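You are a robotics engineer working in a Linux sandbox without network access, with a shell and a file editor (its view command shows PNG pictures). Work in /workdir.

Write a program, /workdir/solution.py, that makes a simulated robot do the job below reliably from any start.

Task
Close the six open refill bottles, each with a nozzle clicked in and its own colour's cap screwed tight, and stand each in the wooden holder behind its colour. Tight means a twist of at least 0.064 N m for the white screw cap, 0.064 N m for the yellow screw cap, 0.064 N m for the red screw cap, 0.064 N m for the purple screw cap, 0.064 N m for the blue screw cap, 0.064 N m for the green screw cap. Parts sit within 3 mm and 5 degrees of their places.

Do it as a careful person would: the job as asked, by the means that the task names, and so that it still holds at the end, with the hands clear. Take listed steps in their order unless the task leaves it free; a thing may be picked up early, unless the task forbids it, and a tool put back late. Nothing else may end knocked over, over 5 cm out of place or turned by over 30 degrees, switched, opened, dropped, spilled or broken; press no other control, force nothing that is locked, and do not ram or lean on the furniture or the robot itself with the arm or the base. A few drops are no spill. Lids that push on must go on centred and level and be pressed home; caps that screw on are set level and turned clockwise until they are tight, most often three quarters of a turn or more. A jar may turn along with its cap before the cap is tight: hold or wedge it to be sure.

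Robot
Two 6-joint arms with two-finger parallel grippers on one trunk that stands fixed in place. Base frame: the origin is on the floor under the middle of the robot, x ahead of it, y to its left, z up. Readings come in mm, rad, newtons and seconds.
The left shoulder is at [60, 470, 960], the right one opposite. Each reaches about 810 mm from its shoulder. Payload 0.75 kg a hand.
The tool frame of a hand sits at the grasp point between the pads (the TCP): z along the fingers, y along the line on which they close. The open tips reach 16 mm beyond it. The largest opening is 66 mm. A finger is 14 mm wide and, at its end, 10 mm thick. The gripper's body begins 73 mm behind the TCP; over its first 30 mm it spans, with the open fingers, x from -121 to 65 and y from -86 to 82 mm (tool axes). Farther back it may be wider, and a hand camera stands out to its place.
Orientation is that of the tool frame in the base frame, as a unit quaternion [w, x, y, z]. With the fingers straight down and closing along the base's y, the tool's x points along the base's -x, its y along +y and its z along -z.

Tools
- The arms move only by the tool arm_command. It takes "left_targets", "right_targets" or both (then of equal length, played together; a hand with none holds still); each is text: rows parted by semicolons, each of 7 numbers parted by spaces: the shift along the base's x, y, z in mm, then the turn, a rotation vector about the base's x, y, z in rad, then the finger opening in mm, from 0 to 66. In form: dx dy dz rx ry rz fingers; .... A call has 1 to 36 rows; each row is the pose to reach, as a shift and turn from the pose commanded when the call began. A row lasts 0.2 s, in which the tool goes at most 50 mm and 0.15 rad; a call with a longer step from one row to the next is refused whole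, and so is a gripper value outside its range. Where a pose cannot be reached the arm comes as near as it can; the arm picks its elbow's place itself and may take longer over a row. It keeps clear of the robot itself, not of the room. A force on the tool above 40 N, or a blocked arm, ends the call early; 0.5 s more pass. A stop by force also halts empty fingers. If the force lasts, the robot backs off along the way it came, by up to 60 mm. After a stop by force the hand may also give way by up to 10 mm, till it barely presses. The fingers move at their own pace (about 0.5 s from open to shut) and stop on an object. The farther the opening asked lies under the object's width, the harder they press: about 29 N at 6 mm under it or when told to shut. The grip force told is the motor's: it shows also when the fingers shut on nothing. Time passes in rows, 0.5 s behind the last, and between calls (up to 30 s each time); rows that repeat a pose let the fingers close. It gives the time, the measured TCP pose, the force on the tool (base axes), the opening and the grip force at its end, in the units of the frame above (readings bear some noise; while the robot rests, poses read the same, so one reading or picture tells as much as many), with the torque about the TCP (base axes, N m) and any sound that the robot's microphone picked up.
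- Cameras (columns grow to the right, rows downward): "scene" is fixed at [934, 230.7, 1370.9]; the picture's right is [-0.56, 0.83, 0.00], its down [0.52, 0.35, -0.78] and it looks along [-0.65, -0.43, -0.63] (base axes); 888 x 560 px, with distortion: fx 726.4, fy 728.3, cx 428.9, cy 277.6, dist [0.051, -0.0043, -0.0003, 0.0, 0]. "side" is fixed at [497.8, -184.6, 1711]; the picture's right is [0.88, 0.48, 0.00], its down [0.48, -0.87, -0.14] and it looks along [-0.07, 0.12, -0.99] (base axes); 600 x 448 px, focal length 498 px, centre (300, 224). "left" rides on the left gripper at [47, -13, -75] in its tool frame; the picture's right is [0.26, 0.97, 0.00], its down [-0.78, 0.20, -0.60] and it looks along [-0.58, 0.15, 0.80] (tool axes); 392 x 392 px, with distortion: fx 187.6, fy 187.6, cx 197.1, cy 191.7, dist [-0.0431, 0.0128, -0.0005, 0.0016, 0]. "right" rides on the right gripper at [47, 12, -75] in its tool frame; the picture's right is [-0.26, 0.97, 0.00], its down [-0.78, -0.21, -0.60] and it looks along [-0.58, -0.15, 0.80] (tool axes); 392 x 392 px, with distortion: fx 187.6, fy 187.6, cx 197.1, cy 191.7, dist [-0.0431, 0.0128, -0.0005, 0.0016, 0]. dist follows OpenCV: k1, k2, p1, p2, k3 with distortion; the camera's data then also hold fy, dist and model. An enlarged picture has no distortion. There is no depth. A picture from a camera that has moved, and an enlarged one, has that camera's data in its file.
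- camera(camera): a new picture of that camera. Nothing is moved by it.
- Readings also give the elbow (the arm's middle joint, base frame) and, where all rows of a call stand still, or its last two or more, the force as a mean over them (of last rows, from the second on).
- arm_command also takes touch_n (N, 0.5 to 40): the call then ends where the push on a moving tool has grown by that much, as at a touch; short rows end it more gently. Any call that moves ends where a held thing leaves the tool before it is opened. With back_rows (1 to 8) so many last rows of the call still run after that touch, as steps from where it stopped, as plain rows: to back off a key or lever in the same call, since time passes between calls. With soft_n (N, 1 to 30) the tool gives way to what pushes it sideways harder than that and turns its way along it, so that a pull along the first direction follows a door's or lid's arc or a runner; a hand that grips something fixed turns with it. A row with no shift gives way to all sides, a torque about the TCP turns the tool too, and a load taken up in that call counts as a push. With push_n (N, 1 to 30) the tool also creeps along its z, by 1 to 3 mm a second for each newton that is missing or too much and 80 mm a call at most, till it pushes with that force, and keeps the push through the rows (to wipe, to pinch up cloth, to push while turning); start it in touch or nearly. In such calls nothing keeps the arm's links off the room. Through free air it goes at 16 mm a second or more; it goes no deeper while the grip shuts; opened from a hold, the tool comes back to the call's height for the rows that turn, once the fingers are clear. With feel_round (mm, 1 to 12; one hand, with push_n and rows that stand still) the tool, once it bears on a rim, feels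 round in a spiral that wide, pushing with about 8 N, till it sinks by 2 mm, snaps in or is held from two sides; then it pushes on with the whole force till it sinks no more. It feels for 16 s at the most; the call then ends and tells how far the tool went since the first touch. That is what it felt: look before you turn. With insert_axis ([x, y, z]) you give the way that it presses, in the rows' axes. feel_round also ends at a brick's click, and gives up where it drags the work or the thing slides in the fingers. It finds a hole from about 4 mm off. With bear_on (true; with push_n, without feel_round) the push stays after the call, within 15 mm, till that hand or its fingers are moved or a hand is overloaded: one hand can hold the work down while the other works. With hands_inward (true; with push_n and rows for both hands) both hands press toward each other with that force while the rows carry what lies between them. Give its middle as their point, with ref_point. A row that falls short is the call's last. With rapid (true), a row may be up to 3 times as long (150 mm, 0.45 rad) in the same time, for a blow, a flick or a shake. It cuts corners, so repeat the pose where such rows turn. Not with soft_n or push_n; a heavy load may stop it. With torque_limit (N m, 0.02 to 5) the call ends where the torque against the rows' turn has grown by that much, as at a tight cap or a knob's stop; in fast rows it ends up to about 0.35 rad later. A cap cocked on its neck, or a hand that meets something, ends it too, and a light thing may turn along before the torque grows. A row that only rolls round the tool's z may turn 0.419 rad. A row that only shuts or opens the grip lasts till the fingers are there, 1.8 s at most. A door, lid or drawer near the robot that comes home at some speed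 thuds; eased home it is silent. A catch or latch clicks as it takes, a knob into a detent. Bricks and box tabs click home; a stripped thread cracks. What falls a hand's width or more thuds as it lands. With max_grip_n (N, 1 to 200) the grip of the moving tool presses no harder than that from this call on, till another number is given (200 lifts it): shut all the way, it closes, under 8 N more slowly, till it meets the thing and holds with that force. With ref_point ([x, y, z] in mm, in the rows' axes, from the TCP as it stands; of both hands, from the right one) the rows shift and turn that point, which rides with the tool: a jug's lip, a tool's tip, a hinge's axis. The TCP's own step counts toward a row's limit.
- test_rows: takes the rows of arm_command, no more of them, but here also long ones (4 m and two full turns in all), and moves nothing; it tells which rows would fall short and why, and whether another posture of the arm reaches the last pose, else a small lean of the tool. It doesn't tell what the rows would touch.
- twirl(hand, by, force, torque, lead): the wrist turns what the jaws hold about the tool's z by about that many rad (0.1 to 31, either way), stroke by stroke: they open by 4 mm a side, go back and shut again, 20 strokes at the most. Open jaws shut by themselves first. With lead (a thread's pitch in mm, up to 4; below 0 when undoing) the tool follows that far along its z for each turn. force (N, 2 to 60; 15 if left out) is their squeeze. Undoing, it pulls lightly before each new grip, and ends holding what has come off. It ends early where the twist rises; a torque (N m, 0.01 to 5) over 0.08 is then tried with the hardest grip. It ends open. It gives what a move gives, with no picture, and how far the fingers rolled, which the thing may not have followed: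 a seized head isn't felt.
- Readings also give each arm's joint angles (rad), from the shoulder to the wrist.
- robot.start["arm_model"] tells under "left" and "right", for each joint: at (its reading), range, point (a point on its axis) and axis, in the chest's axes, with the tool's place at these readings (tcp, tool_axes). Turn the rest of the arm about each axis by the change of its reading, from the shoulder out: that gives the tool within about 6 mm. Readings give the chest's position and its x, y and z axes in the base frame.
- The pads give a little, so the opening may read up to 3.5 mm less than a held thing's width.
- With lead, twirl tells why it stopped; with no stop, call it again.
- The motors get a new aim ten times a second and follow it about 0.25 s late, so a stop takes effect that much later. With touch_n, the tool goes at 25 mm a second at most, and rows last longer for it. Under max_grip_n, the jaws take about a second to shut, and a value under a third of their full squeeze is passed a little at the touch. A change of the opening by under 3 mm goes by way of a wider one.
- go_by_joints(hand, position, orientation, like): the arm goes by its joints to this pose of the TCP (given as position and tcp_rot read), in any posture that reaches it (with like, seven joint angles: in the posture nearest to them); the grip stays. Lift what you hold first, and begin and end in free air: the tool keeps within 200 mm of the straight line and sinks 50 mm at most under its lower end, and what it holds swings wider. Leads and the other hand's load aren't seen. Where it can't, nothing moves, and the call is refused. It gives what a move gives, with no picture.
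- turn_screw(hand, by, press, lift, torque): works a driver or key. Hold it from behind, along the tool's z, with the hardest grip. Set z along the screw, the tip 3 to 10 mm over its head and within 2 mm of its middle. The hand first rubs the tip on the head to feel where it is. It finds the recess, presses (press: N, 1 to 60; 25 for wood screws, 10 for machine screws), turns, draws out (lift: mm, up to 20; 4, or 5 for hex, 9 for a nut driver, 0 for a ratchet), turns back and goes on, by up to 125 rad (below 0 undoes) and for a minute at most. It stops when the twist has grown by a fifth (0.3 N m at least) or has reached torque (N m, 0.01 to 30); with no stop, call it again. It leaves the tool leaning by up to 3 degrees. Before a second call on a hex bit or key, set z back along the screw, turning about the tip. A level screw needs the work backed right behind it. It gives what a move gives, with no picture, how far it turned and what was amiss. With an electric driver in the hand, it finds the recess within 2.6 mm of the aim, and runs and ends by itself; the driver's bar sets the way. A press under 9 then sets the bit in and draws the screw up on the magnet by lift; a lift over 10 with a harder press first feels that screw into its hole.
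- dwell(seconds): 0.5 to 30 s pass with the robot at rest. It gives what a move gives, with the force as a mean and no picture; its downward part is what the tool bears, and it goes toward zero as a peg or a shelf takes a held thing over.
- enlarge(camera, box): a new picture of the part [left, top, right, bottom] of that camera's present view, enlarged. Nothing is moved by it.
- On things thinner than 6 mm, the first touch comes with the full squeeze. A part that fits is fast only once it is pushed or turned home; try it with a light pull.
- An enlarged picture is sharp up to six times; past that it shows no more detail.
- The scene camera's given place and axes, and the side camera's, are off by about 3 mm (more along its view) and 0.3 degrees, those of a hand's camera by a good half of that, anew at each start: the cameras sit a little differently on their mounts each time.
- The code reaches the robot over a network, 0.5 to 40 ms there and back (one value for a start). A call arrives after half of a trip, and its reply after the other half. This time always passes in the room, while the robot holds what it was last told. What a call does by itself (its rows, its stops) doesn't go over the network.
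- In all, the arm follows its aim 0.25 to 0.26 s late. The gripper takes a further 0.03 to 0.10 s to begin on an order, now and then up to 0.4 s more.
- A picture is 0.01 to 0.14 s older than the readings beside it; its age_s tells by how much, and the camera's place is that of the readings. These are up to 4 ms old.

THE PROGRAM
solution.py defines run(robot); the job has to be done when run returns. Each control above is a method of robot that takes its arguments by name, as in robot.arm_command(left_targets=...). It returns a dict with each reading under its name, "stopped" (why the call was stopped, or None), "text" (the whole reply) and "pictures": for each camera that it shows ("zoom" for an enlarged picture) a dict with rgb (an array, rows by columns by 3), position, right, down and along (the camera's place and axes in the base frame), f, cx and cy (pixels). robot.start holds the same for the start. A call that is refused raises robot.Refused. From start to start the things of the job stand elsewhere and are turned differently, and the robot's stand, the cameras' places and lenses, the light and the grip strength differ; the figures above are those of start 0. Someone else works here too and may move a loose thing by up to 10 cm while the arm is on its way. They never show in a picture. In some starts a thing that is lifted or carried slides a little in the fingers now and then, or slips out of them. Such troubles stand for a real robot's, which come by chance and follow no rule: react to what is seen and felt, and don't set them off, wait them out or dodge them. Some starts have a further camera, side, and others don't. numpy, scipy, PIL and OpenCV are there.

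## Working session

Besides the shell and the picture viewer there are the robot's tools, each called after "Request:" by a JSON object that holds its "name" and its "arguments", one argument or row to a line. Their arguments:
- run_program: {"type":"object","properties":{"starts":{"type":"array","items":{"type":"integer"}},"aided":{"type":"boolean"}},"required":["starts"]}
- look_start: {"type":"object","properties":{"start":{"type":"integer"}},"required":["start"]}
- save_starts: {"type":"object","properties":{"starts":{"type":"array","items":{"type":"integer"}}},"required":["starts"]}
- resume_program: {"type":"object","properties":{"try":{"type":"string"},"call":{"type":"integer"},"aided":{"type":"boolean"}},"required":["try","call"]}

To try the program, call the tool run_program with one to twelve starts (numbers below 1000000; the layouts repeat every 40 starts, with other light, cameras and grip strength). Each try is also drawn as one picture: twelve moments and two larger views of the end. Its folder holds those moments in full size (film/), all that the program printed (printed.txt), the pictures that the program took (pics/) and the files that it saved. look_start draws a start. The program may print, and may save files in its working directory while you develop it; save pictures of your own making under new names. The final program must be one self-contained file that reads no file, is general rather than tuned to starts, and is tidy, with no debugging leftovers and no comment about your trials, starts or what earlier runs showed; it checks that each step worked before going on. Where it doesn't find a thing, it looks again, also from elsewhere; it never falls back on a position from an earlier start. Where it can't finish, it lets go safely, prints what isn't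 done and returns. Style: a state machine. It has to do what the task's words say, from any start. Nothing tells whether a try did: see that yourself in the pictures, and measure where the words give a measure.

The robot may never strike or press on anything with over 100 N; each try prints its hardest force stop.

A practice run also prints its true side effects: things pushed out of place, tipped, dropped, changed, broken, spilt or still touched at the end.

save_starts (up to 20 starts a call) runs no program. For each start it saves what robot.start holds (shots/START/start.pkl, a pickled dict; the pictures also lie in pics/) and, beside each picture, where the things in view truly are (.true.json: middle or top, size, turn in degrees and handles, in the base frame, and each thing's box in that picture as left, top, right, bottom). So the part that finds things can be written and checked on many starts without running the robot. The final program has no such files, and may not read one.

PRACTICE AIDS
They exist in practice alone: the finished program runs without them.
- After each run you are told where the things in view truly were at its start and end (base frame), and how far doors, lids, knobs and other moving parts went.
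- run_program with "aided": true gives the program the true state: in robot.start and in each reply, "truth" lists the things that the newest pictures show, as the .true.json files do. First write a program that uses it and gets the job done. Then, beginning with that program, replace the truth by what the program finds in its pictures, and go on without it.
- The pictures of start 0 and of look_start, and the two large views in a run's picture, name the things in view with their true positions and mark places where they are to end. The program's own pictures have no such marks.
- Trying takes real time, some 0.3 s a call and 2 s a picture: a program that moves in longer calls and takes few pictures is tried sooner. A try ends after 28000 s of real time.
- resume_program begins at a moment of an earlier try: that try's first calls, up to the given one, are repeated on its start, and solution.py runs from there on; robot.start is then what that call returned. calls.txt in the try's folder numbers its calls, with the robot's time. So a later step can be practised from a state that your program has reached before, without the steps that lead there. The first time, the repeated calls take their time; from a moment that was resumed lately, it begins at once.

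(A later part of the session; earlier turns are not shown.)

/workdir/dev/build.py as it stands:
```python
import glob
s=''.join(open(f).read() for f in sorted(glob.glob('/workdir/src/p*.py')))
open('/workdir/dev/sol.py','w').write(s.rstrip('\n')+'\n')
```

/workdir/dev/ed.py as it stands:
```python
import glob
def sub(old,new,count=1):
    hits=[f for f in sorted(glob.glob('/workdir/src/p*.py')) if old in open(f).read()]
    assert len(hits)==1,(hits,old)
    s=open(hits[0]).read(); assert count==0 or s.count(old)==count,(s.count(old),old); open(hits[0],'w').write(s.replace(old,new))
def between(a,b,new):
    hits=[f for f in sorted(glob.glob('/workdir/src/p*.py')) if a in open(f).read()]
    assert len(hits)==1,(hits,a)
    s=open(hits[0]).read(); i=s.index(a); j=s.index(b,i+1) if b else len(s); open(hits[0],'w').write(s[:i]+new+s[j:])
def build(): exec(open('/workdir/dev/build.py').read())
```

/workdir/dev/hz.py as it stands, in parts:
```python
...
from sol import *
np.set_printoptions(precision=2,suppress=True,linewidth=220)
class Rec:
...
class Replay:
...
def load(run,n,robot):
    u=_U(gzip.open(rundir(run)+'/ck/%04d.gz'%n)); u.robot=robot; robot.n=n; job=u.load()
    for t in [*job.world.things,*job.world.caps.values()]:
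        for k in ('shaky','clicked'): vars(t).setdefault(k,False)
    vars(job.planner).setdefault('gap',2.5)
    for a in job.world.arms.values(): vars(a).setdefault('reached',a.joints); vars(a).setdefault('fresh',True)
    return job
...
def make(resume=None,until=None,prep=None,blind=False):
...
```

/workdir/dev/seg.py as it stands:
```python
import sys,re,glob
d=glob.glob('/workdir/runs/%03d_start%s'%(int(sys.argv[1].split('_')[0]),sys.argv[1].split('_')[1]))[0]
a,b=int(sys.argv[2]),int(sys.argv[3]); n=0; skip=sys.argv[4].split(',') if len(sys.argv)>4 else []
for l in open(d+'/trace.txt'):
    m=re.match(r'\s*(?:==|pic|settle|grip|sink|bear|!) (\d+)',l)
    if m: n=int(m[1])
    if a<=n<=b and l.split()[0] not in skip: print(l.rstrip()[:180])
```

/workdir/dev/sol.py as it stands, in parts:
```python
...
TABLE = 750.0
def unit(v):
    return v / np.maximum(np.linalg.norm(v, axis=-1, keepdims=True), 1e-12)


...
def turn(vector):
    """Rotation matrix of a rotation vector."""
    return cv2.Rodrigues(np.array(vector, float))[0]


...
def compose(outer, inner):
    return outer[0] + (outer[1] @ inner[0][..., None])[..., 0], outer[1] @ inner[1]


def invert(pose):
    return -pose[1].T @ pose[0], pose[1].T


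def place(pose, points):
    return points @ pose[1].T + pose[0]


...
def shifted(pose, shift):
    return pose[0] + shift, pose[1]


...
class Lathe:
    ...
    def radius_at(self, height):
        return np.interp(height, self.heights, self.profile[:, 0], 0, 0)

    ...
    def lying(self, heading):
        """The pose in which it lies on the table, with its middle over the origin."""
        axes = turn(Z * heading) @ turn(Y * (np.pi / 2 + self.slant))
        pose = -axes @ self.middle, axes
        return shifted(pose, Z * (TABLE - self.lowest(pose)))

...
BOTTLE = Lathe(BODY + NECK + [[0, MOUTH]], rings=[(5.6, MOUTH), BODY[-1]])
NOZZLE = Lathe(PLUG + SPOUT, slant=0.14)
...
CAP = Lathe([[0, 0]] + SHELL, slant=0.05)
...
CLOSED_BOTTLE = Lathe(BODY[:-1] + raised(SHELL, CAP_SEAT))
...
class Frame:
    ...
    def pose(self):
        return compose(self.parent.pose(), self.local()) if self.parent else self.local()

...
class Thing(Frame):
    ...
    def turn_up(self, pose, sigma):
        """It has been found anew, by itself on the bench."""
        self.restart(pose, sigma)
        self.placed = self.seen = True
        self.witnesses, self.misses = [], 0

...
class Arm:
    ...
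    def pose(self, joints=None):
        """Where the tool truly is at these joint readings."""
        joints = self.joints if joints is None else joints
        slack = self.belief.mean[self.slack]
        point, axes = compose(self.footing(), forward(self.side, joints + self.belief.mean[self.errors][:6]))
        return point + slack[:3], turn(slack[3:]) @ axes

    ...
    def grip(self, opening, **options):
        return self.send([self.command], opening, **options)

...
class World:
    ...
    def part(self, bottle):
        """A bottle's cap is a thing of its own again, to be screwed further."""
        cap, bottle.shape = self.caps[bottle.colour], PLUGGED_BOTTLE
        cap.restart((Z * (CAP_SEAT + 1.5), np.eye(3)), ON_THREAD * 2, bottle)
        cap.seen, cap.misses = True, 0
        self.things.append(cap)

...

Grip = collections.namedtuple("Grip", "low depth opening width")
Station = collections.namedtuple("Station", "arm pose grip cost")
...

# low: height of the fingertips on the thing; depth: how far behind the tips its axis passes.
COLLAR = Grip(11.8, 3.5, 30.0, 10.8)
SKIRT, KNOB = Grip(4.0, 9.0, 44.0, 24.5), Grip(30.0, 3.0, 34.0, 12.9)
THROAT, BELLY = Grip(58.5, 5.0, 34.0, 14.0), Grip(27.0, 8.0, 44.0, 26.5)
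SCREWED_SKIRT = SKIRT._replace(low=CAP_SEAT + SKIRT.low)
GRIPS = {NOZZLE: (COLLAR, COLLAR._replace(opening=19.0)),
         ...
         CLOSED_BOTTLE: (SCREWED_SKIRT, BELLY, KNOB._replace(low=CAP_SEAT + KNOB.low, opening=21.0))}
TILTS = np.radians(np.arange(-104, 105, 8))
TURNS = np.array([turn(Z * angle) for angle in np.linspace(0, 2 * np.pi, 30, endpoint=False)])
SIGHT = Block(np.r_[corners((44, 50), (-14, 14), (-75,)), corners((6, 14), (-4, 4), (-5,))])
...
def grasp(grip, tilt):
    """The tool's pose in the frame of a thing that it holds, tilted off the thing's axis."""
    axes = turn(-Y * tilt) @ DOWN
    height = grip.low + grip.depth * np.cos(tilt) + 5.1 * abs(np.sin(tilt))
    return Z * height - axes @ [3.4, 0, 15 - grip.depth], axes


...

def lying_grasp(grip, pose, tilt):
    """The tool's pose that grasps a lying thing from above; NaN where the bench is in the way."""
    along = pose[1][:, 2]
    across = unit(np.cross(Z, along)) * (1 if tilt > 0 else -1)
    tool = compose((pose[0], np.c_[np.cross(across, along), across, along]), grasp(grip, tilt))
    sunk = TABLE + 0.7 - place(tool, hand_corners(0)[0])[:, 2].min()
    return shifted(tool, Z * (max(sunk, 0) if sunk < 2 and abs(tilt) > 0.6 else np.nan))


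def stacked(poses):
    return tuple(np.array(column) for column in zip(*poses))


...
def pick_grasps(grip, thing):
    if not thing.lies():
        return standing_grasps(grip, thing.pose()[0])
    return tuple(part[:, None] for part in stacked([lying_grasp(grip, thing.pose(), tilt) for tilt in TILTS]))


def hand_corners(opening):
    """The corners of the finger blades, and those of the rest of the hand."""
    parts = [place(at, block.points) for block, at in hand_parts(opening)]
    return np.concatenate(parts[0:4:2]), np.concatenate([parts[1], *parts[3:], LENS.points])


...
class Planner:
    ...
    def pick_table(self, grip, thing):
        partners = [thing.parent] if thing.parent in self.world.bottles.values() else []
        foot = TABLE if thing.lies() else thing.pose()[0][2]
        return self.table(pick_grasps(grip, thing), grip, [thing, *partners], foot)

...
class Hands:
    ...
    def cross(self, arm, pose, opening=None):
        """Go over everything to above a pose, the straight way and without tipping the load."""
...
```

```bash
cd /workdir && python3 dev/seg.py 039_107 90 200 sink | cut -c1-200 | grep -v world | head -90; cat dev/off.py | head -30
```

```text
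   grip 90 0 w 14.3 29.2
== 90 deliver ('purple', 'test0') t=183 real=21 cpu=78
  put purple bottle to None [342. 216. 750.]
    pic 92 left f522 yB96~ gB75 pB17~
    pic 92 left f522 yB96~ gB75 pB31~
    pic 95 left f188 H58 gB66 bB22~ pB51~ wB70 rC92~ yC77 gC87 bC88 pC54~ wC94
    pic 95 left f188 H58 gB64 bB25~ pB60~ wB67 rC91~ yC75 gC87 bC86 pC54~ wC94
    pic 97 scene f2170 yB79~ pB0 rC89 wC54~
    pic 97 scene f2170 yB79~ pB0 rC88 wC54~
    pic 99 left f209 H56 gB69 bB85~ pB51~ wB66 rC100~ yC72 gC90 bC85 pC57~ wC83
    pic 99 left f209 H57 gB67 bB85~ pB58~ wB66 rC100~ yC74 gC90 bC85 pC57~ wC83
   settle 100 [0.22 0.64 0.39] [0.03 0.45 0.13] fz 0.5
    pic 103 left f422 yB85~ pB28~ wC61~
    pic 103 left f422 yB81~ pB34~ wC61~
    pic 103 scene f4008 yB91 pB0 rC64
    pic 103 side f3693 yB91 pB18~
    pic 103 side f3693 yB91 pB18~
    pic 107 left f326 H61~ yB80 pB47~ rC62~ wC70
    pic 107 left f326 H61~ yB80 pB52~ rC60~ wC70
    pic 107 scene f3640 yB93 pB0 rC67
    pic 107 side f3169 H77~ yB91 pB20
    pic 107 side f3169 H77~ yB91 pB18~
   peer pB:[4.4 0.1 -11.2]t12/2 local [-42.15  -0.02  49.41] [42.64 -1.77]
   settle 109 [0.48 0.47 8.97] [-0.01 -0.06 -0.05] fz -3.2
PRINT Trouble: there is no bench under the purple bottle.
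== 113 recover ('purple', 'test0') t=223 real=106 cpu=93
== 114 put_aside ('purple', 'test0') t=224 real=108 cpu=94
   settle 116 [-2.71  1.1   0.24] [-0.16  0.32 -0.3 ] fz -0.2
   bear 126 F 0 off [ 2.03  0.06 -8.62] lean 0.4 f [0.8 0.7 3.6] mz 0.0 w 14.2 q5 -0.38
   grip 127 34.0 w 34.4 0.1
== 128 search ('purple', 'test0') t=239 real=127 cpu=94
    pic 130 scene f2145 H71~ yB90 gB92~ pB0 rC23 wC69
    pic 130 scene f2145 H71~ yB90 gB92~ pB0 rC88 wC69
    pic 130 scene f2145 H71~ yB90 gB92~ pB80 rC89 wC68
    pic 132 scene f3992 yB70~ pB90 rC71
    pic 134 left f665 pB87 rC93
    pic 137 scene f3992 yB65~ pB90 rC78
    pic 137 side f3693 pB94 rC84
  arm left [  9.26  -4.37   2.05 -33.22  38.73  19.03] [4.41 4.81 1.15] mount [ 0.32 -0.93 -0.84]
  arm right [-23.27  -2.12  10.43  80.31  17.41   2.75] [ 2.45 -0.91 -1.  ] mount [-2.98  0.5   0.28]
END 137 real=148 cpu=100
GRIP Grip(low=58.5, depth=5.0, opening=34.0, width=14.0)
== 137 take ('purple', 'test0') t=252 real=0 cpu=123
  take purple bottle left at [299. 353. 764.] tilt 14 q [-0.51  0.26  2.42 -0.54  0.39 -1.45] cost 1.1
    pic 139 left f188 pB92 rC81
    pic 141 scene f2607 yB85 pB85 rC67 wC73~
    pic 143 left f446 pB83
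   peer pB:[4.0 -2.5 0.1]t90/90
   settle 144 [-0.95 -1.22 -0.82] [ 0.04  0.39 -0.46] fz 0.3
    pic 145 left f376 pB80
   peer pB:[4.0 -2.5 0.0]t90/90
   settle 150 [ 0.19  0.3  -0.19] [ 0.17 -0.09 -0.13] fz 1.2
   grip 152 0 w 27.3 7.6
   grip 153 0 w 26.4 31.6
   grip 154 34.0 w 34.7 0.0
PRINT Trouble: the fingers did not close properly on the purple bottle.
== 154 recover ('purple', 'test0') t=291 real=37 cpu=124
END 155 real=38 cpu=124
GRIP Grip(low=58.5, depth=5.0, opening=34.0, width=14.0)
== 155 take ('purple', 'test0') t=293 real=0 cpu=148
  take purple bottle left at [299. 353. 764.] tilt 14 q [-0.52  0.26  2.42 -0.54  0.39 -1.46] cost 1.1
    pic 157 left f188 pB96 rC82
    pic 159 scene f2607 yB85 pB82 rC70 wC75~
    pic 161 left f449 pB83
   peer pB:[3.8 -2.9 0.2]t90/90
   settle 162 [-0.07 -0.47  0.2 ] [ 0.04 -0.32 -0.32] fz 0.7
    pic 163 left f378 pB86
   peer pB:[3.8 -2.8 0.0]t90/90
   settle 163 [-0.08 -0.33 -0.08] [ 0.2   0.38 -0.3 ] fz 0.7
   grip 165 0 w 26.9 4.4
   grip 166 0 w 26.2 30.1
   grip 167 34.0 w 34.2 0.1
PRINT Trouble: the fingers did not close properly on the purple bottle.
== 167 recover ('purple', 'test0') t=326 real=39 cpu=150
END 168 real=41 cpu=150
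GRIP Grip(low=58.5, depth=5.0, opening=34.0, width=14.0)
== 168 take ('purple', 'test0') t=327 real=0 cpu=168
  take purple bottle left at [298. 354. 764.] tilt 18 q [-0.86  0.4   2.16  0.35  0.78  0.55] cost 4.7
    pic 170 left f188 H61~ yB72~ gB71 pB94 wB95~ rC85~ yC79~ gC73 bC80 wC88
    pic 172 scene f2609 yB87 pB85 rC72 wC66~
    pic 174 left f378 pB97 rC96~
   peer pB:[4.1 -2.4 0.5]t90/90
   settle 175 [-0.84  0.79  0.27] [ 0.11 -0.07 -0.21] fz 1.4
    pic 176 left f310 pB95 rC94~
   peer pB:[4.1 -2.4 0.4]t90/90
   settle 178 [0.53 0.27 0.89] [ 0.07 -0.15 -0.23] fz -2.4
   grip 180 0 w 14.9 6.6
   grip 181 0 w 14.3 32.2
== 181 deliver ('purple', 'test0') t=365 real=37 cpu=171
  put purple bottle to None [408. 348. 750.]
from hz import *
def view_at(run,n):
    """world state replayed up to just before picture n, and that view"""
    c=max(k for k in cks(run) if k<n); R=Replay(run,n); job=load(run,c,R); got=[]
    f=World.picture
    def pic(s,*a,**k):
        v=f(s,*a,**k)
        if R.n==n: got.append((v,a)); raise Done()
        return v
    World.picture=pic
    try: drive(job,R,ck=False)
    finally: World.picture=f
    return job,got[0][0],got[0][1],R
if __name__=='__main__':
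    ims=[]
    for a in sys.argv[1:]:
        run,n=a.split(':'); im=cv2.imread(picfile(run,int(n))); im=cv2.resize(im,None,fx=480/im.shape[0],fy=480/im.shape[0]); w=im.shape[1]; im=im[:,max(0,(w-480)//2):][:,:480].copy(); cv2.putText(im,a,(4,16),0,0.6,(0,0,255),2); ims.append(im)
    tile(ims,3,'/workdir/view/a.jpg')
```

```bash
cd /workdir/dev && python3 hz.py 039_107 92 103 107 143 145 163 2>&1 | tail -3
```

```text
DIVERGED at 139 arm_command logged camera
DIVERGED at 157 arm_command logged camera
```

View /workdir/view/a.jpg

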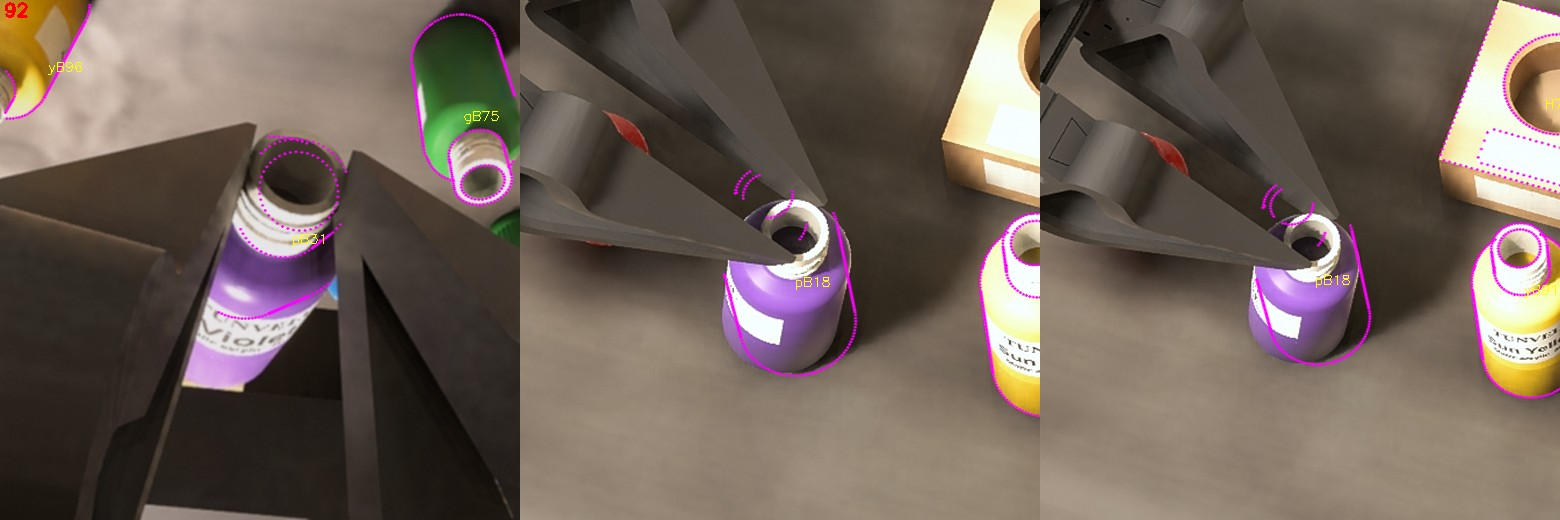

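```bash
cd /workdir/dev && cat > /tmp/w.py <<'E'
import sys; sys.path.insert(0,'/workdir/dev')
from sol import *
def width(shape,grip,tilt,dz=0):
    tool=grasp(grip,tilt)
    # blade footprint
    pts=[]
    for z in np.arange(-39,15.1,0.5):
        f=(15-z)/54
        for x in np.linspace(-1.7-19.3*f,8.5+10.5*f,30): pts.append([x,0,z,5.5*f])
    pts=np.array(pts); w=place(tool,pts[:,:3])
    r=shape.radius_at(w[:,2]+dz)
    return 2*(np.sqrt(np.maximum(r*r-w[:,0]**2,0))-pts[:,3]).max()
for t in TILTS:
    print(round(np.degrees(t)),[round(width(BOTTLE,THROAT,t,dz),1) for dz in (0,-1,-2,-3,-4)],[round(width(CLOSED_BOTTLE,SCREWED_SKIRT,t,dz),1) for dz in (0,-3)],[round(width(NOZZLE,COLLAR,t,dz),1) for dz in (0,-2)],[round(width(CAP,KNOB,t,dz),1) for dz in (0,-2)])
E
python3 /tmp/w.py; python3 - <<'E'
import sys; sys.path.insert(0,'/workdir/dev')
from hz import *
job=load('039_107',137,Replay('039_107'))
c=job.carry; t=c.thing
print(t.pose(), c.station.pose, compose(invert(t.pose()),c.station.pose))
E
python3 off.py 039_107:145 039_107:163 039_107:176
```

```text
-104 [np.float64(24.0), np.float64(24.9), np.float64(25.4), np.float64(25.8), np.float64(26.2)] [np.float64(24.6), np.float64(25.3)] [np.float64(13.6), np.float64(13.7)] [np.float64(18.9), np.float64(21.2)]
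-96 [np.float64(20.6), np.float64(22.7), np.float64(24.4), np.float64(25.4), np.float64(25.9)] [np.float64(24.7), np.float64(24.8)] [np.float64(13.3), np.float64(13.8)] [np.float64(16.3), np.float64(19.6)]
-88 [np.float64(15.4), np.float64(19.2), np.float64(21.4), np.float64(23.5), np.float64(25.3)] [np.float64(24.9), np.float64(24.9)] [np.float64(11.4), np.float64(14.0)] [np.float64(14.8), np.float64(18.0)]
-80 [np.float64(14.2), np.float64(14.2), np.float64(17.5), np.float64(21.4), np.float64(23.5)] [np.float64(25.1), np.float64(25.1)] [np.float64(11.6), np.float64(14.1)] [np.float64(14.0), np.float64(17.1)]
-72 [np.float64(14.4), np.float64(14.4), np.float64(14.5), np.float64(18.3), np.float64(22.4)] [np.float64(25.2), np.float64(25.4)] [np.float64(11.7), np.float64(11.7)] [np.float64(13.6), np.float64(16.8)]
-64 [np.float64(14.5), np.float64(14.5), np.float64(14.5), np.float64(17.8), np.float64(22.3)] [np.float64(25.4), np.float64(25.6)] [np.float64(11.9), np.float64(11.9)] [np.float64(13.8), np.float64(16.9)]
-56 [np.float64(14.7), np.float64(14.7), np.float64(14.7), np.float64(18.2), np.float64(22.7)] [np.float64(25.6), np.float64(25.8)] [np.float64(12.0), np.float64(12.0)] [np.float64(13.8), np.float64(16.9)]
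-48 [np.float64(14.9), np.float64(14.9), np.float64(14.9), np.float64(18.4), np.float64(22.8)] [np.float64(25.9), np.float64(26.0)] [np.float64(12.0), np.float64(12.0)] [np.float64(13.6), np.float64(16.8)]
-40 [np.float64(14.9), np.float64(14.9), np.float64(14.9), np.float64(18.3), np.float64(22.8)] [np.float64(26.2), np.float64(26.3)] [np.float64(12.0), np.float64(12.0)] [np.float64(13.5), np.float64(16.5)]
-32 [np.float64(14.9), np.float64(14.9), np.float64(14.9), np.float64(18.1), np.float64(22.6)] [np.float64(26.4), np.float64(26.5)] [np.float64(12.0), np.float64(12.0)] [np.float64(13.4), np.float64(16.0)]
-24 [np.float64(14.9), np.float64(14.9), np.float64(14.9), np.float64(17.6), np.float64(22.2)] [np.float64(26.4), np.float64(26.6)] [np.float64(12.0), np.float64(12.0)] [np.float64(13.5), np.float64(15.5)]
-16 [np.float64(14.9), np.float64(14.9), np.float64(14.9), np.float64(17.0), np.float64(21.7)] [np.float64(26.4), np.float64(26.6)] [np.float64(12.0), np.float64(12.0)] [np.float64(13.5), np.float64(15.5)]
-8 [np.float64(14.9), np.float64(14.9), np.float64(14.9), np.float64(16.2), np.float64(21.8)] [np.float64(26.4), np.float64(26.6)] [np.float64(12.0), np.float64(12.0)] [np.float64(13.6), np.float64(16.0)]
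0 [np.float64(14.9), np.float64(14.9), np.float64(14.9), np.float64(18.4), np.float64(22.8)] [np.float64(26.5), np.float64(26.5)] [np.float64(12.0), np.float64(12.0)] [np.float64(13.8), np.float64(16.9)]
8 [np.float64(14.9), np.float64(14.9), np.float64(14.9), np.float64(16.2), np.float64(21.8)] [np.float64(26.4), np.float64(26.6)] [np.float64(12.0), np.float64(12.0)] [np.float64(13.6), np.float64(16.0)]
16 [np.float64(14.9), np.float64(14.9), np.float64(14.9), np.float64(17.0), np.float64(21.7)] [np.float64(26.4), np.float64(26.6)] [np.float64(12.0), np.float64(12.0)] [np.float64(13.5), np.float64(15.5)]
24 [np.float64(14.9), np.float64(14.9), np.float64(14.9), np.float64(17.6), np.float64(22.2)] [np.float64(26.4), np.float64(26.6)] [np.float64(12.0), np.float64(12.0)] [np.float64(13.5), np.float64(15.5)]
32 [np.float64(14.9), np.float64(14.9), np.float64(14.9), np.float64(18.1), np.float64(22.6)] [np.float64(26.4), np.float64(26.5)] [np.float64(12.0), np.float64(12.0)] [np.float64(13.4), np.float64(16.0)]
40 [np.float64(14.9), np.float64(14.9), np.float64(14.9), np.float64(18.3), np.float64(22.8)] [np.float64(26.2), np.float64(26.3)] [np.float64(12.0), np.float64(12.0)] [np.float64(13.5), np.float64(16.5)]
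48 [np.float64(14.9), np.float64(14.9), np.float64(14.9), np.float64(18.4), np.float64(22.8)] [np.float64(25.8), np.float64(26.0)] [np.float64(12.0), np.float64(12.0)] [np.float64(13.6), np.float64(16.8)]
56 [np.float64(14.7), np.float64(14.7), np.float64(14.7), np.float64(18.2), np.float64(22.7)] [np.float64(25.5), np.float64(25.7)] [np.float64(12.0), np.float64(12.0)] [np.float64(13.8), np.float64(16.9)]
64 [np.float64(14.5), np.float64(14.5), np.float64(14.5), np.float64(17.8), np.float64(22.3)] [np.float64(25.2), np.float64(25.5)] [np.float64(11.9), np.float64(11.9)] [np.float64(13.8), np.float64(16.9)]
72 [np.float64(14.3), np.float64(14.3), np.float64(14.3), np.float64(17.3), np.float64(21.9)] [np.float64(25.1), np.float64(25.3)] [np.float64(11.7), np.float64(11.7)] [np.float64(13.6), np.float64(16.7)]
80 [np.float64(14.2), np.float64(14.2), np.float64(14.3), np.float64(18.0), np.float64(22.2)] [np.float64(25.0), np.float64(25.1)] [np.float64(11.5), np.float64(11.5)] [np.float64(13.5), np.float64(16.6)]
88 [np.float64(14.0), np.float64(14.0), np.float64(17.4), np.float64(21.4), np.float64(23.4)] [np.float64(24.9), np.float64(24.9)] [np.float64(11.4), np.float64(14.0)] [np.float64(13.9), np.float64(17.1)]
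96 [np.float64(15.6), np.float64(19.3), np.float64(21.5), np.float64(23.5), np.float64(25.3)] [np.float64(24.7), np.float64(24.8)] [np.float64(11.4), np.float64(13.8)] [np.float64(14.9), np.float64(18.0)]
104 [np.float64(20.6), np.float64(22.8), np.float64(24.4), np.float64(25.4), np.float64(25.8)] [np.float64(24.6), np.float64(24.8)] [np.float64(13.3), np.float64(13.7)] [np.float64(16.5), np.float64(19.7)]
(array([299.33, 353.18, 763.91]), array([[ 0.  ,  0.99, -0.12],
       [-0.  , -0.12, -0.99],
       [-1.  ,  0.  ,  0.  ]])) (array([401.12,  75.62, 804.85]), array([[ 0.97, -0.15, -0.19],
       [-0.14, -0.99,  0.03],
       [-0.19,  0.  , -0.98]])) (array([-39.95, 135.56, 262.88]), array([[ 0.19,  0.  ,  0.98],
       [ 0.98, -0.02, -0.19],
       [ 0.02,  1.  , -0.01]]))
```

View /workdir/view/a.jpg

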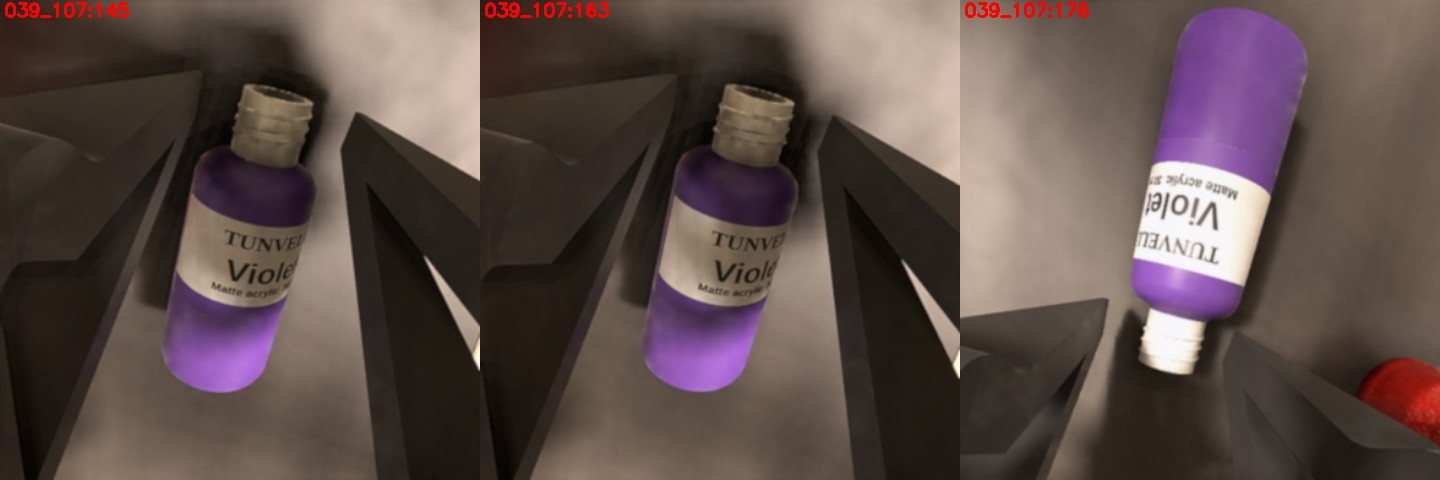

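```bash
cd /workdir && cat > /tmp/e1.py <<'E'
import sys; sys.path.insert(0,'/workdir/dev')
from ed import *
sub('''Grip = collections.namedtuple("Grip", "low depth opening width")''','''Grip = collections.namedtuple("Grip", "low depth opening width slant")''')
between('# low: height of the fingertips','SCREWED_SKIRT =','''# low: height of the fingertips on the thing; depth: how far behind the tips its axis passes;
# slant: the tilt off that axis past which the fingers would close on a wider part.
COLLAR = Grip(11.8, 3.5, 30.0, 10.8, 2.0)
SKIRT, KNOB = Grip(4.0, 9.0, 44.0, 24.5, 2.0), Grip(30.0, 3.0, 34.0, 12.9, 1.55)
THROAT, BELLY = Grip(58.5, 5.0, 34.0, 14.0, 1.55), Grip(27.0, 8.0, 44.0, 26.5, 2.0)
''')
sub('''    height = grip.low + grip.depth * np.cos(tilt) + 5.1 * abs(np.sin(tilt))
''','''    height = grip.low + grip.depth * np.cos(tilt) + 5.1 * abs(np.sin(tilt)) + 8 * np.clip(abs(tilt) - 1.3, 0, 0.25)
''')
between('def lying_grasp','def stacked','''def lying_grasp(grip, pose, tilt, roll=0.0):
    """The tool's pose that grasps a lying thing from above; NaN where the bench is in the way."""
    along = pose[1][:, 2]
    across = turn(along * roll) @ unit(np.cross(Z, along)) * (1 if tilt > 0 else -1)
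    tool = compose((pose[0], np.c_[np.cross(across, along), across, along]), grasp(grip, tilt))
    sunk = TABLE + 0.7 - place(tool, hand_corners(grip.opening)[0])[:, 2].min()
    return shifted(tool, Z * (max(sunk, 0) if sunk < 2 and 0.6 < abs(tilt) < grip.slant else np.nan))


''')
sub('''    return tuple(part[:, None] for part in stacked([lying_grasp(grip, thing.pose(), tilt) for tilt in TILTS]))
''','''    return stacked([stacked([lying_grasp(grip, thing.pose(), tilt, roll) for roll in ROLLS]) for tilt in TILTS])
''')
sub('''TILTS = np.radians(np.arange(-104, 105, 8))
''','''TILTS, ROLLS = np.radians(np.arange(-104, 105, 8)), np.radians(np.arange(-21, 22, 7))
''')
build()
E
python3 /tmp/e1.py; cat > /tmp/t1.py <<'E'
import sys; sys.path.insert(0,'/workdir/dev')
from hz import *
job=load('039_107',137,Replay('039_107'))
W,P=job.world,job.planner
b=W.bottles['purple']
for t in W.things:
    if t is not b: t.placed=False
P.tray=np.zeros((0,3))
for rolls in (np.zeros(1),np.radians(np.arange(-21,22,7))):
  sol.ROLLS=rolls
  print('rolls',len(rolls))
  for x in (340,400,460,520,580):
    row=[]
    for y in (0,50,100,150,200):
        n=m=0
        for h in np.linspace(0,2*np.pi,12,endpoint=False):
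            b.turn_up(shifted(BOTTLE.lying(h),np.array([x,y,0.])),np.zeros(6))
            t=P.pick_table(THROAT,b); ok=np.isfinite(t[:,abs(TILTS)<1.3]).any()
            n+=ok; m+=ok or np.isfinite(t).any() or np.isfinite(P.pick_table(BELLY,b)).any()
        row.append('%2d/%2d'%(n,m))
    print(x,*row)
E
python3 /tmp/t1.py
```

```text
Traceback (most recent call last):
  File "/tmp/t1.py", line 3, in <module>
    job=load('039_107',137,Replay('039_107'))
  File "/workdir/dev/hz.py", line 81, in load
    u=_U(gzip.open(rundir(run)+'/ck/%04d.gz'%n)); u.robot=robot; robot.n=n; job=u.load()
                                                                                ~~~~~~^^
TypeError: Grip.__new__() missing 1 required positional argument: 'slant'
```

```bash
cd /workdir && sed -i 's/^np.set_printoptions/sol.Grip.__new__.__defaults__=(2.0,)\nnp.set_printoptions/' dev/hz.py && python3 /tmp/t1.py
```

```text
rolls 1
340 11/12 12/12 12/12 12/12 10/12
400  9/12 10/12 10/12 12/12 12/12
460  9/12  8/12  9/12 10/12 12/12
520  7/ 7  7/10  7/12  7/12  9/12
580  5/ 5  6/ 6  4/ 6  5/10  6/12
rolls 7
340 12/12 12/12 12/12 12/12 12/12
400 12/12 12/12 12/12 12/12 12/12
460 11/12 10/12 11/12 11/12 12/12
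520  9/10  9/12  9/12  9/12 10/12
580  7/ 7  7/ 7  7/12  7/12  9/12
```

```bash
cd /workdir && cat > solution.py <<'E'
import sys; sys.path.insert(0,'/workdir/dev')
from hz import *
run=make(until=lambda job: job.failures.total()>9 or bool(job.lost),blind=True)
E
cp dev/sol.py /tmp/sol_040.py; python3 -c "import solution"
```

```text
(no output)
```

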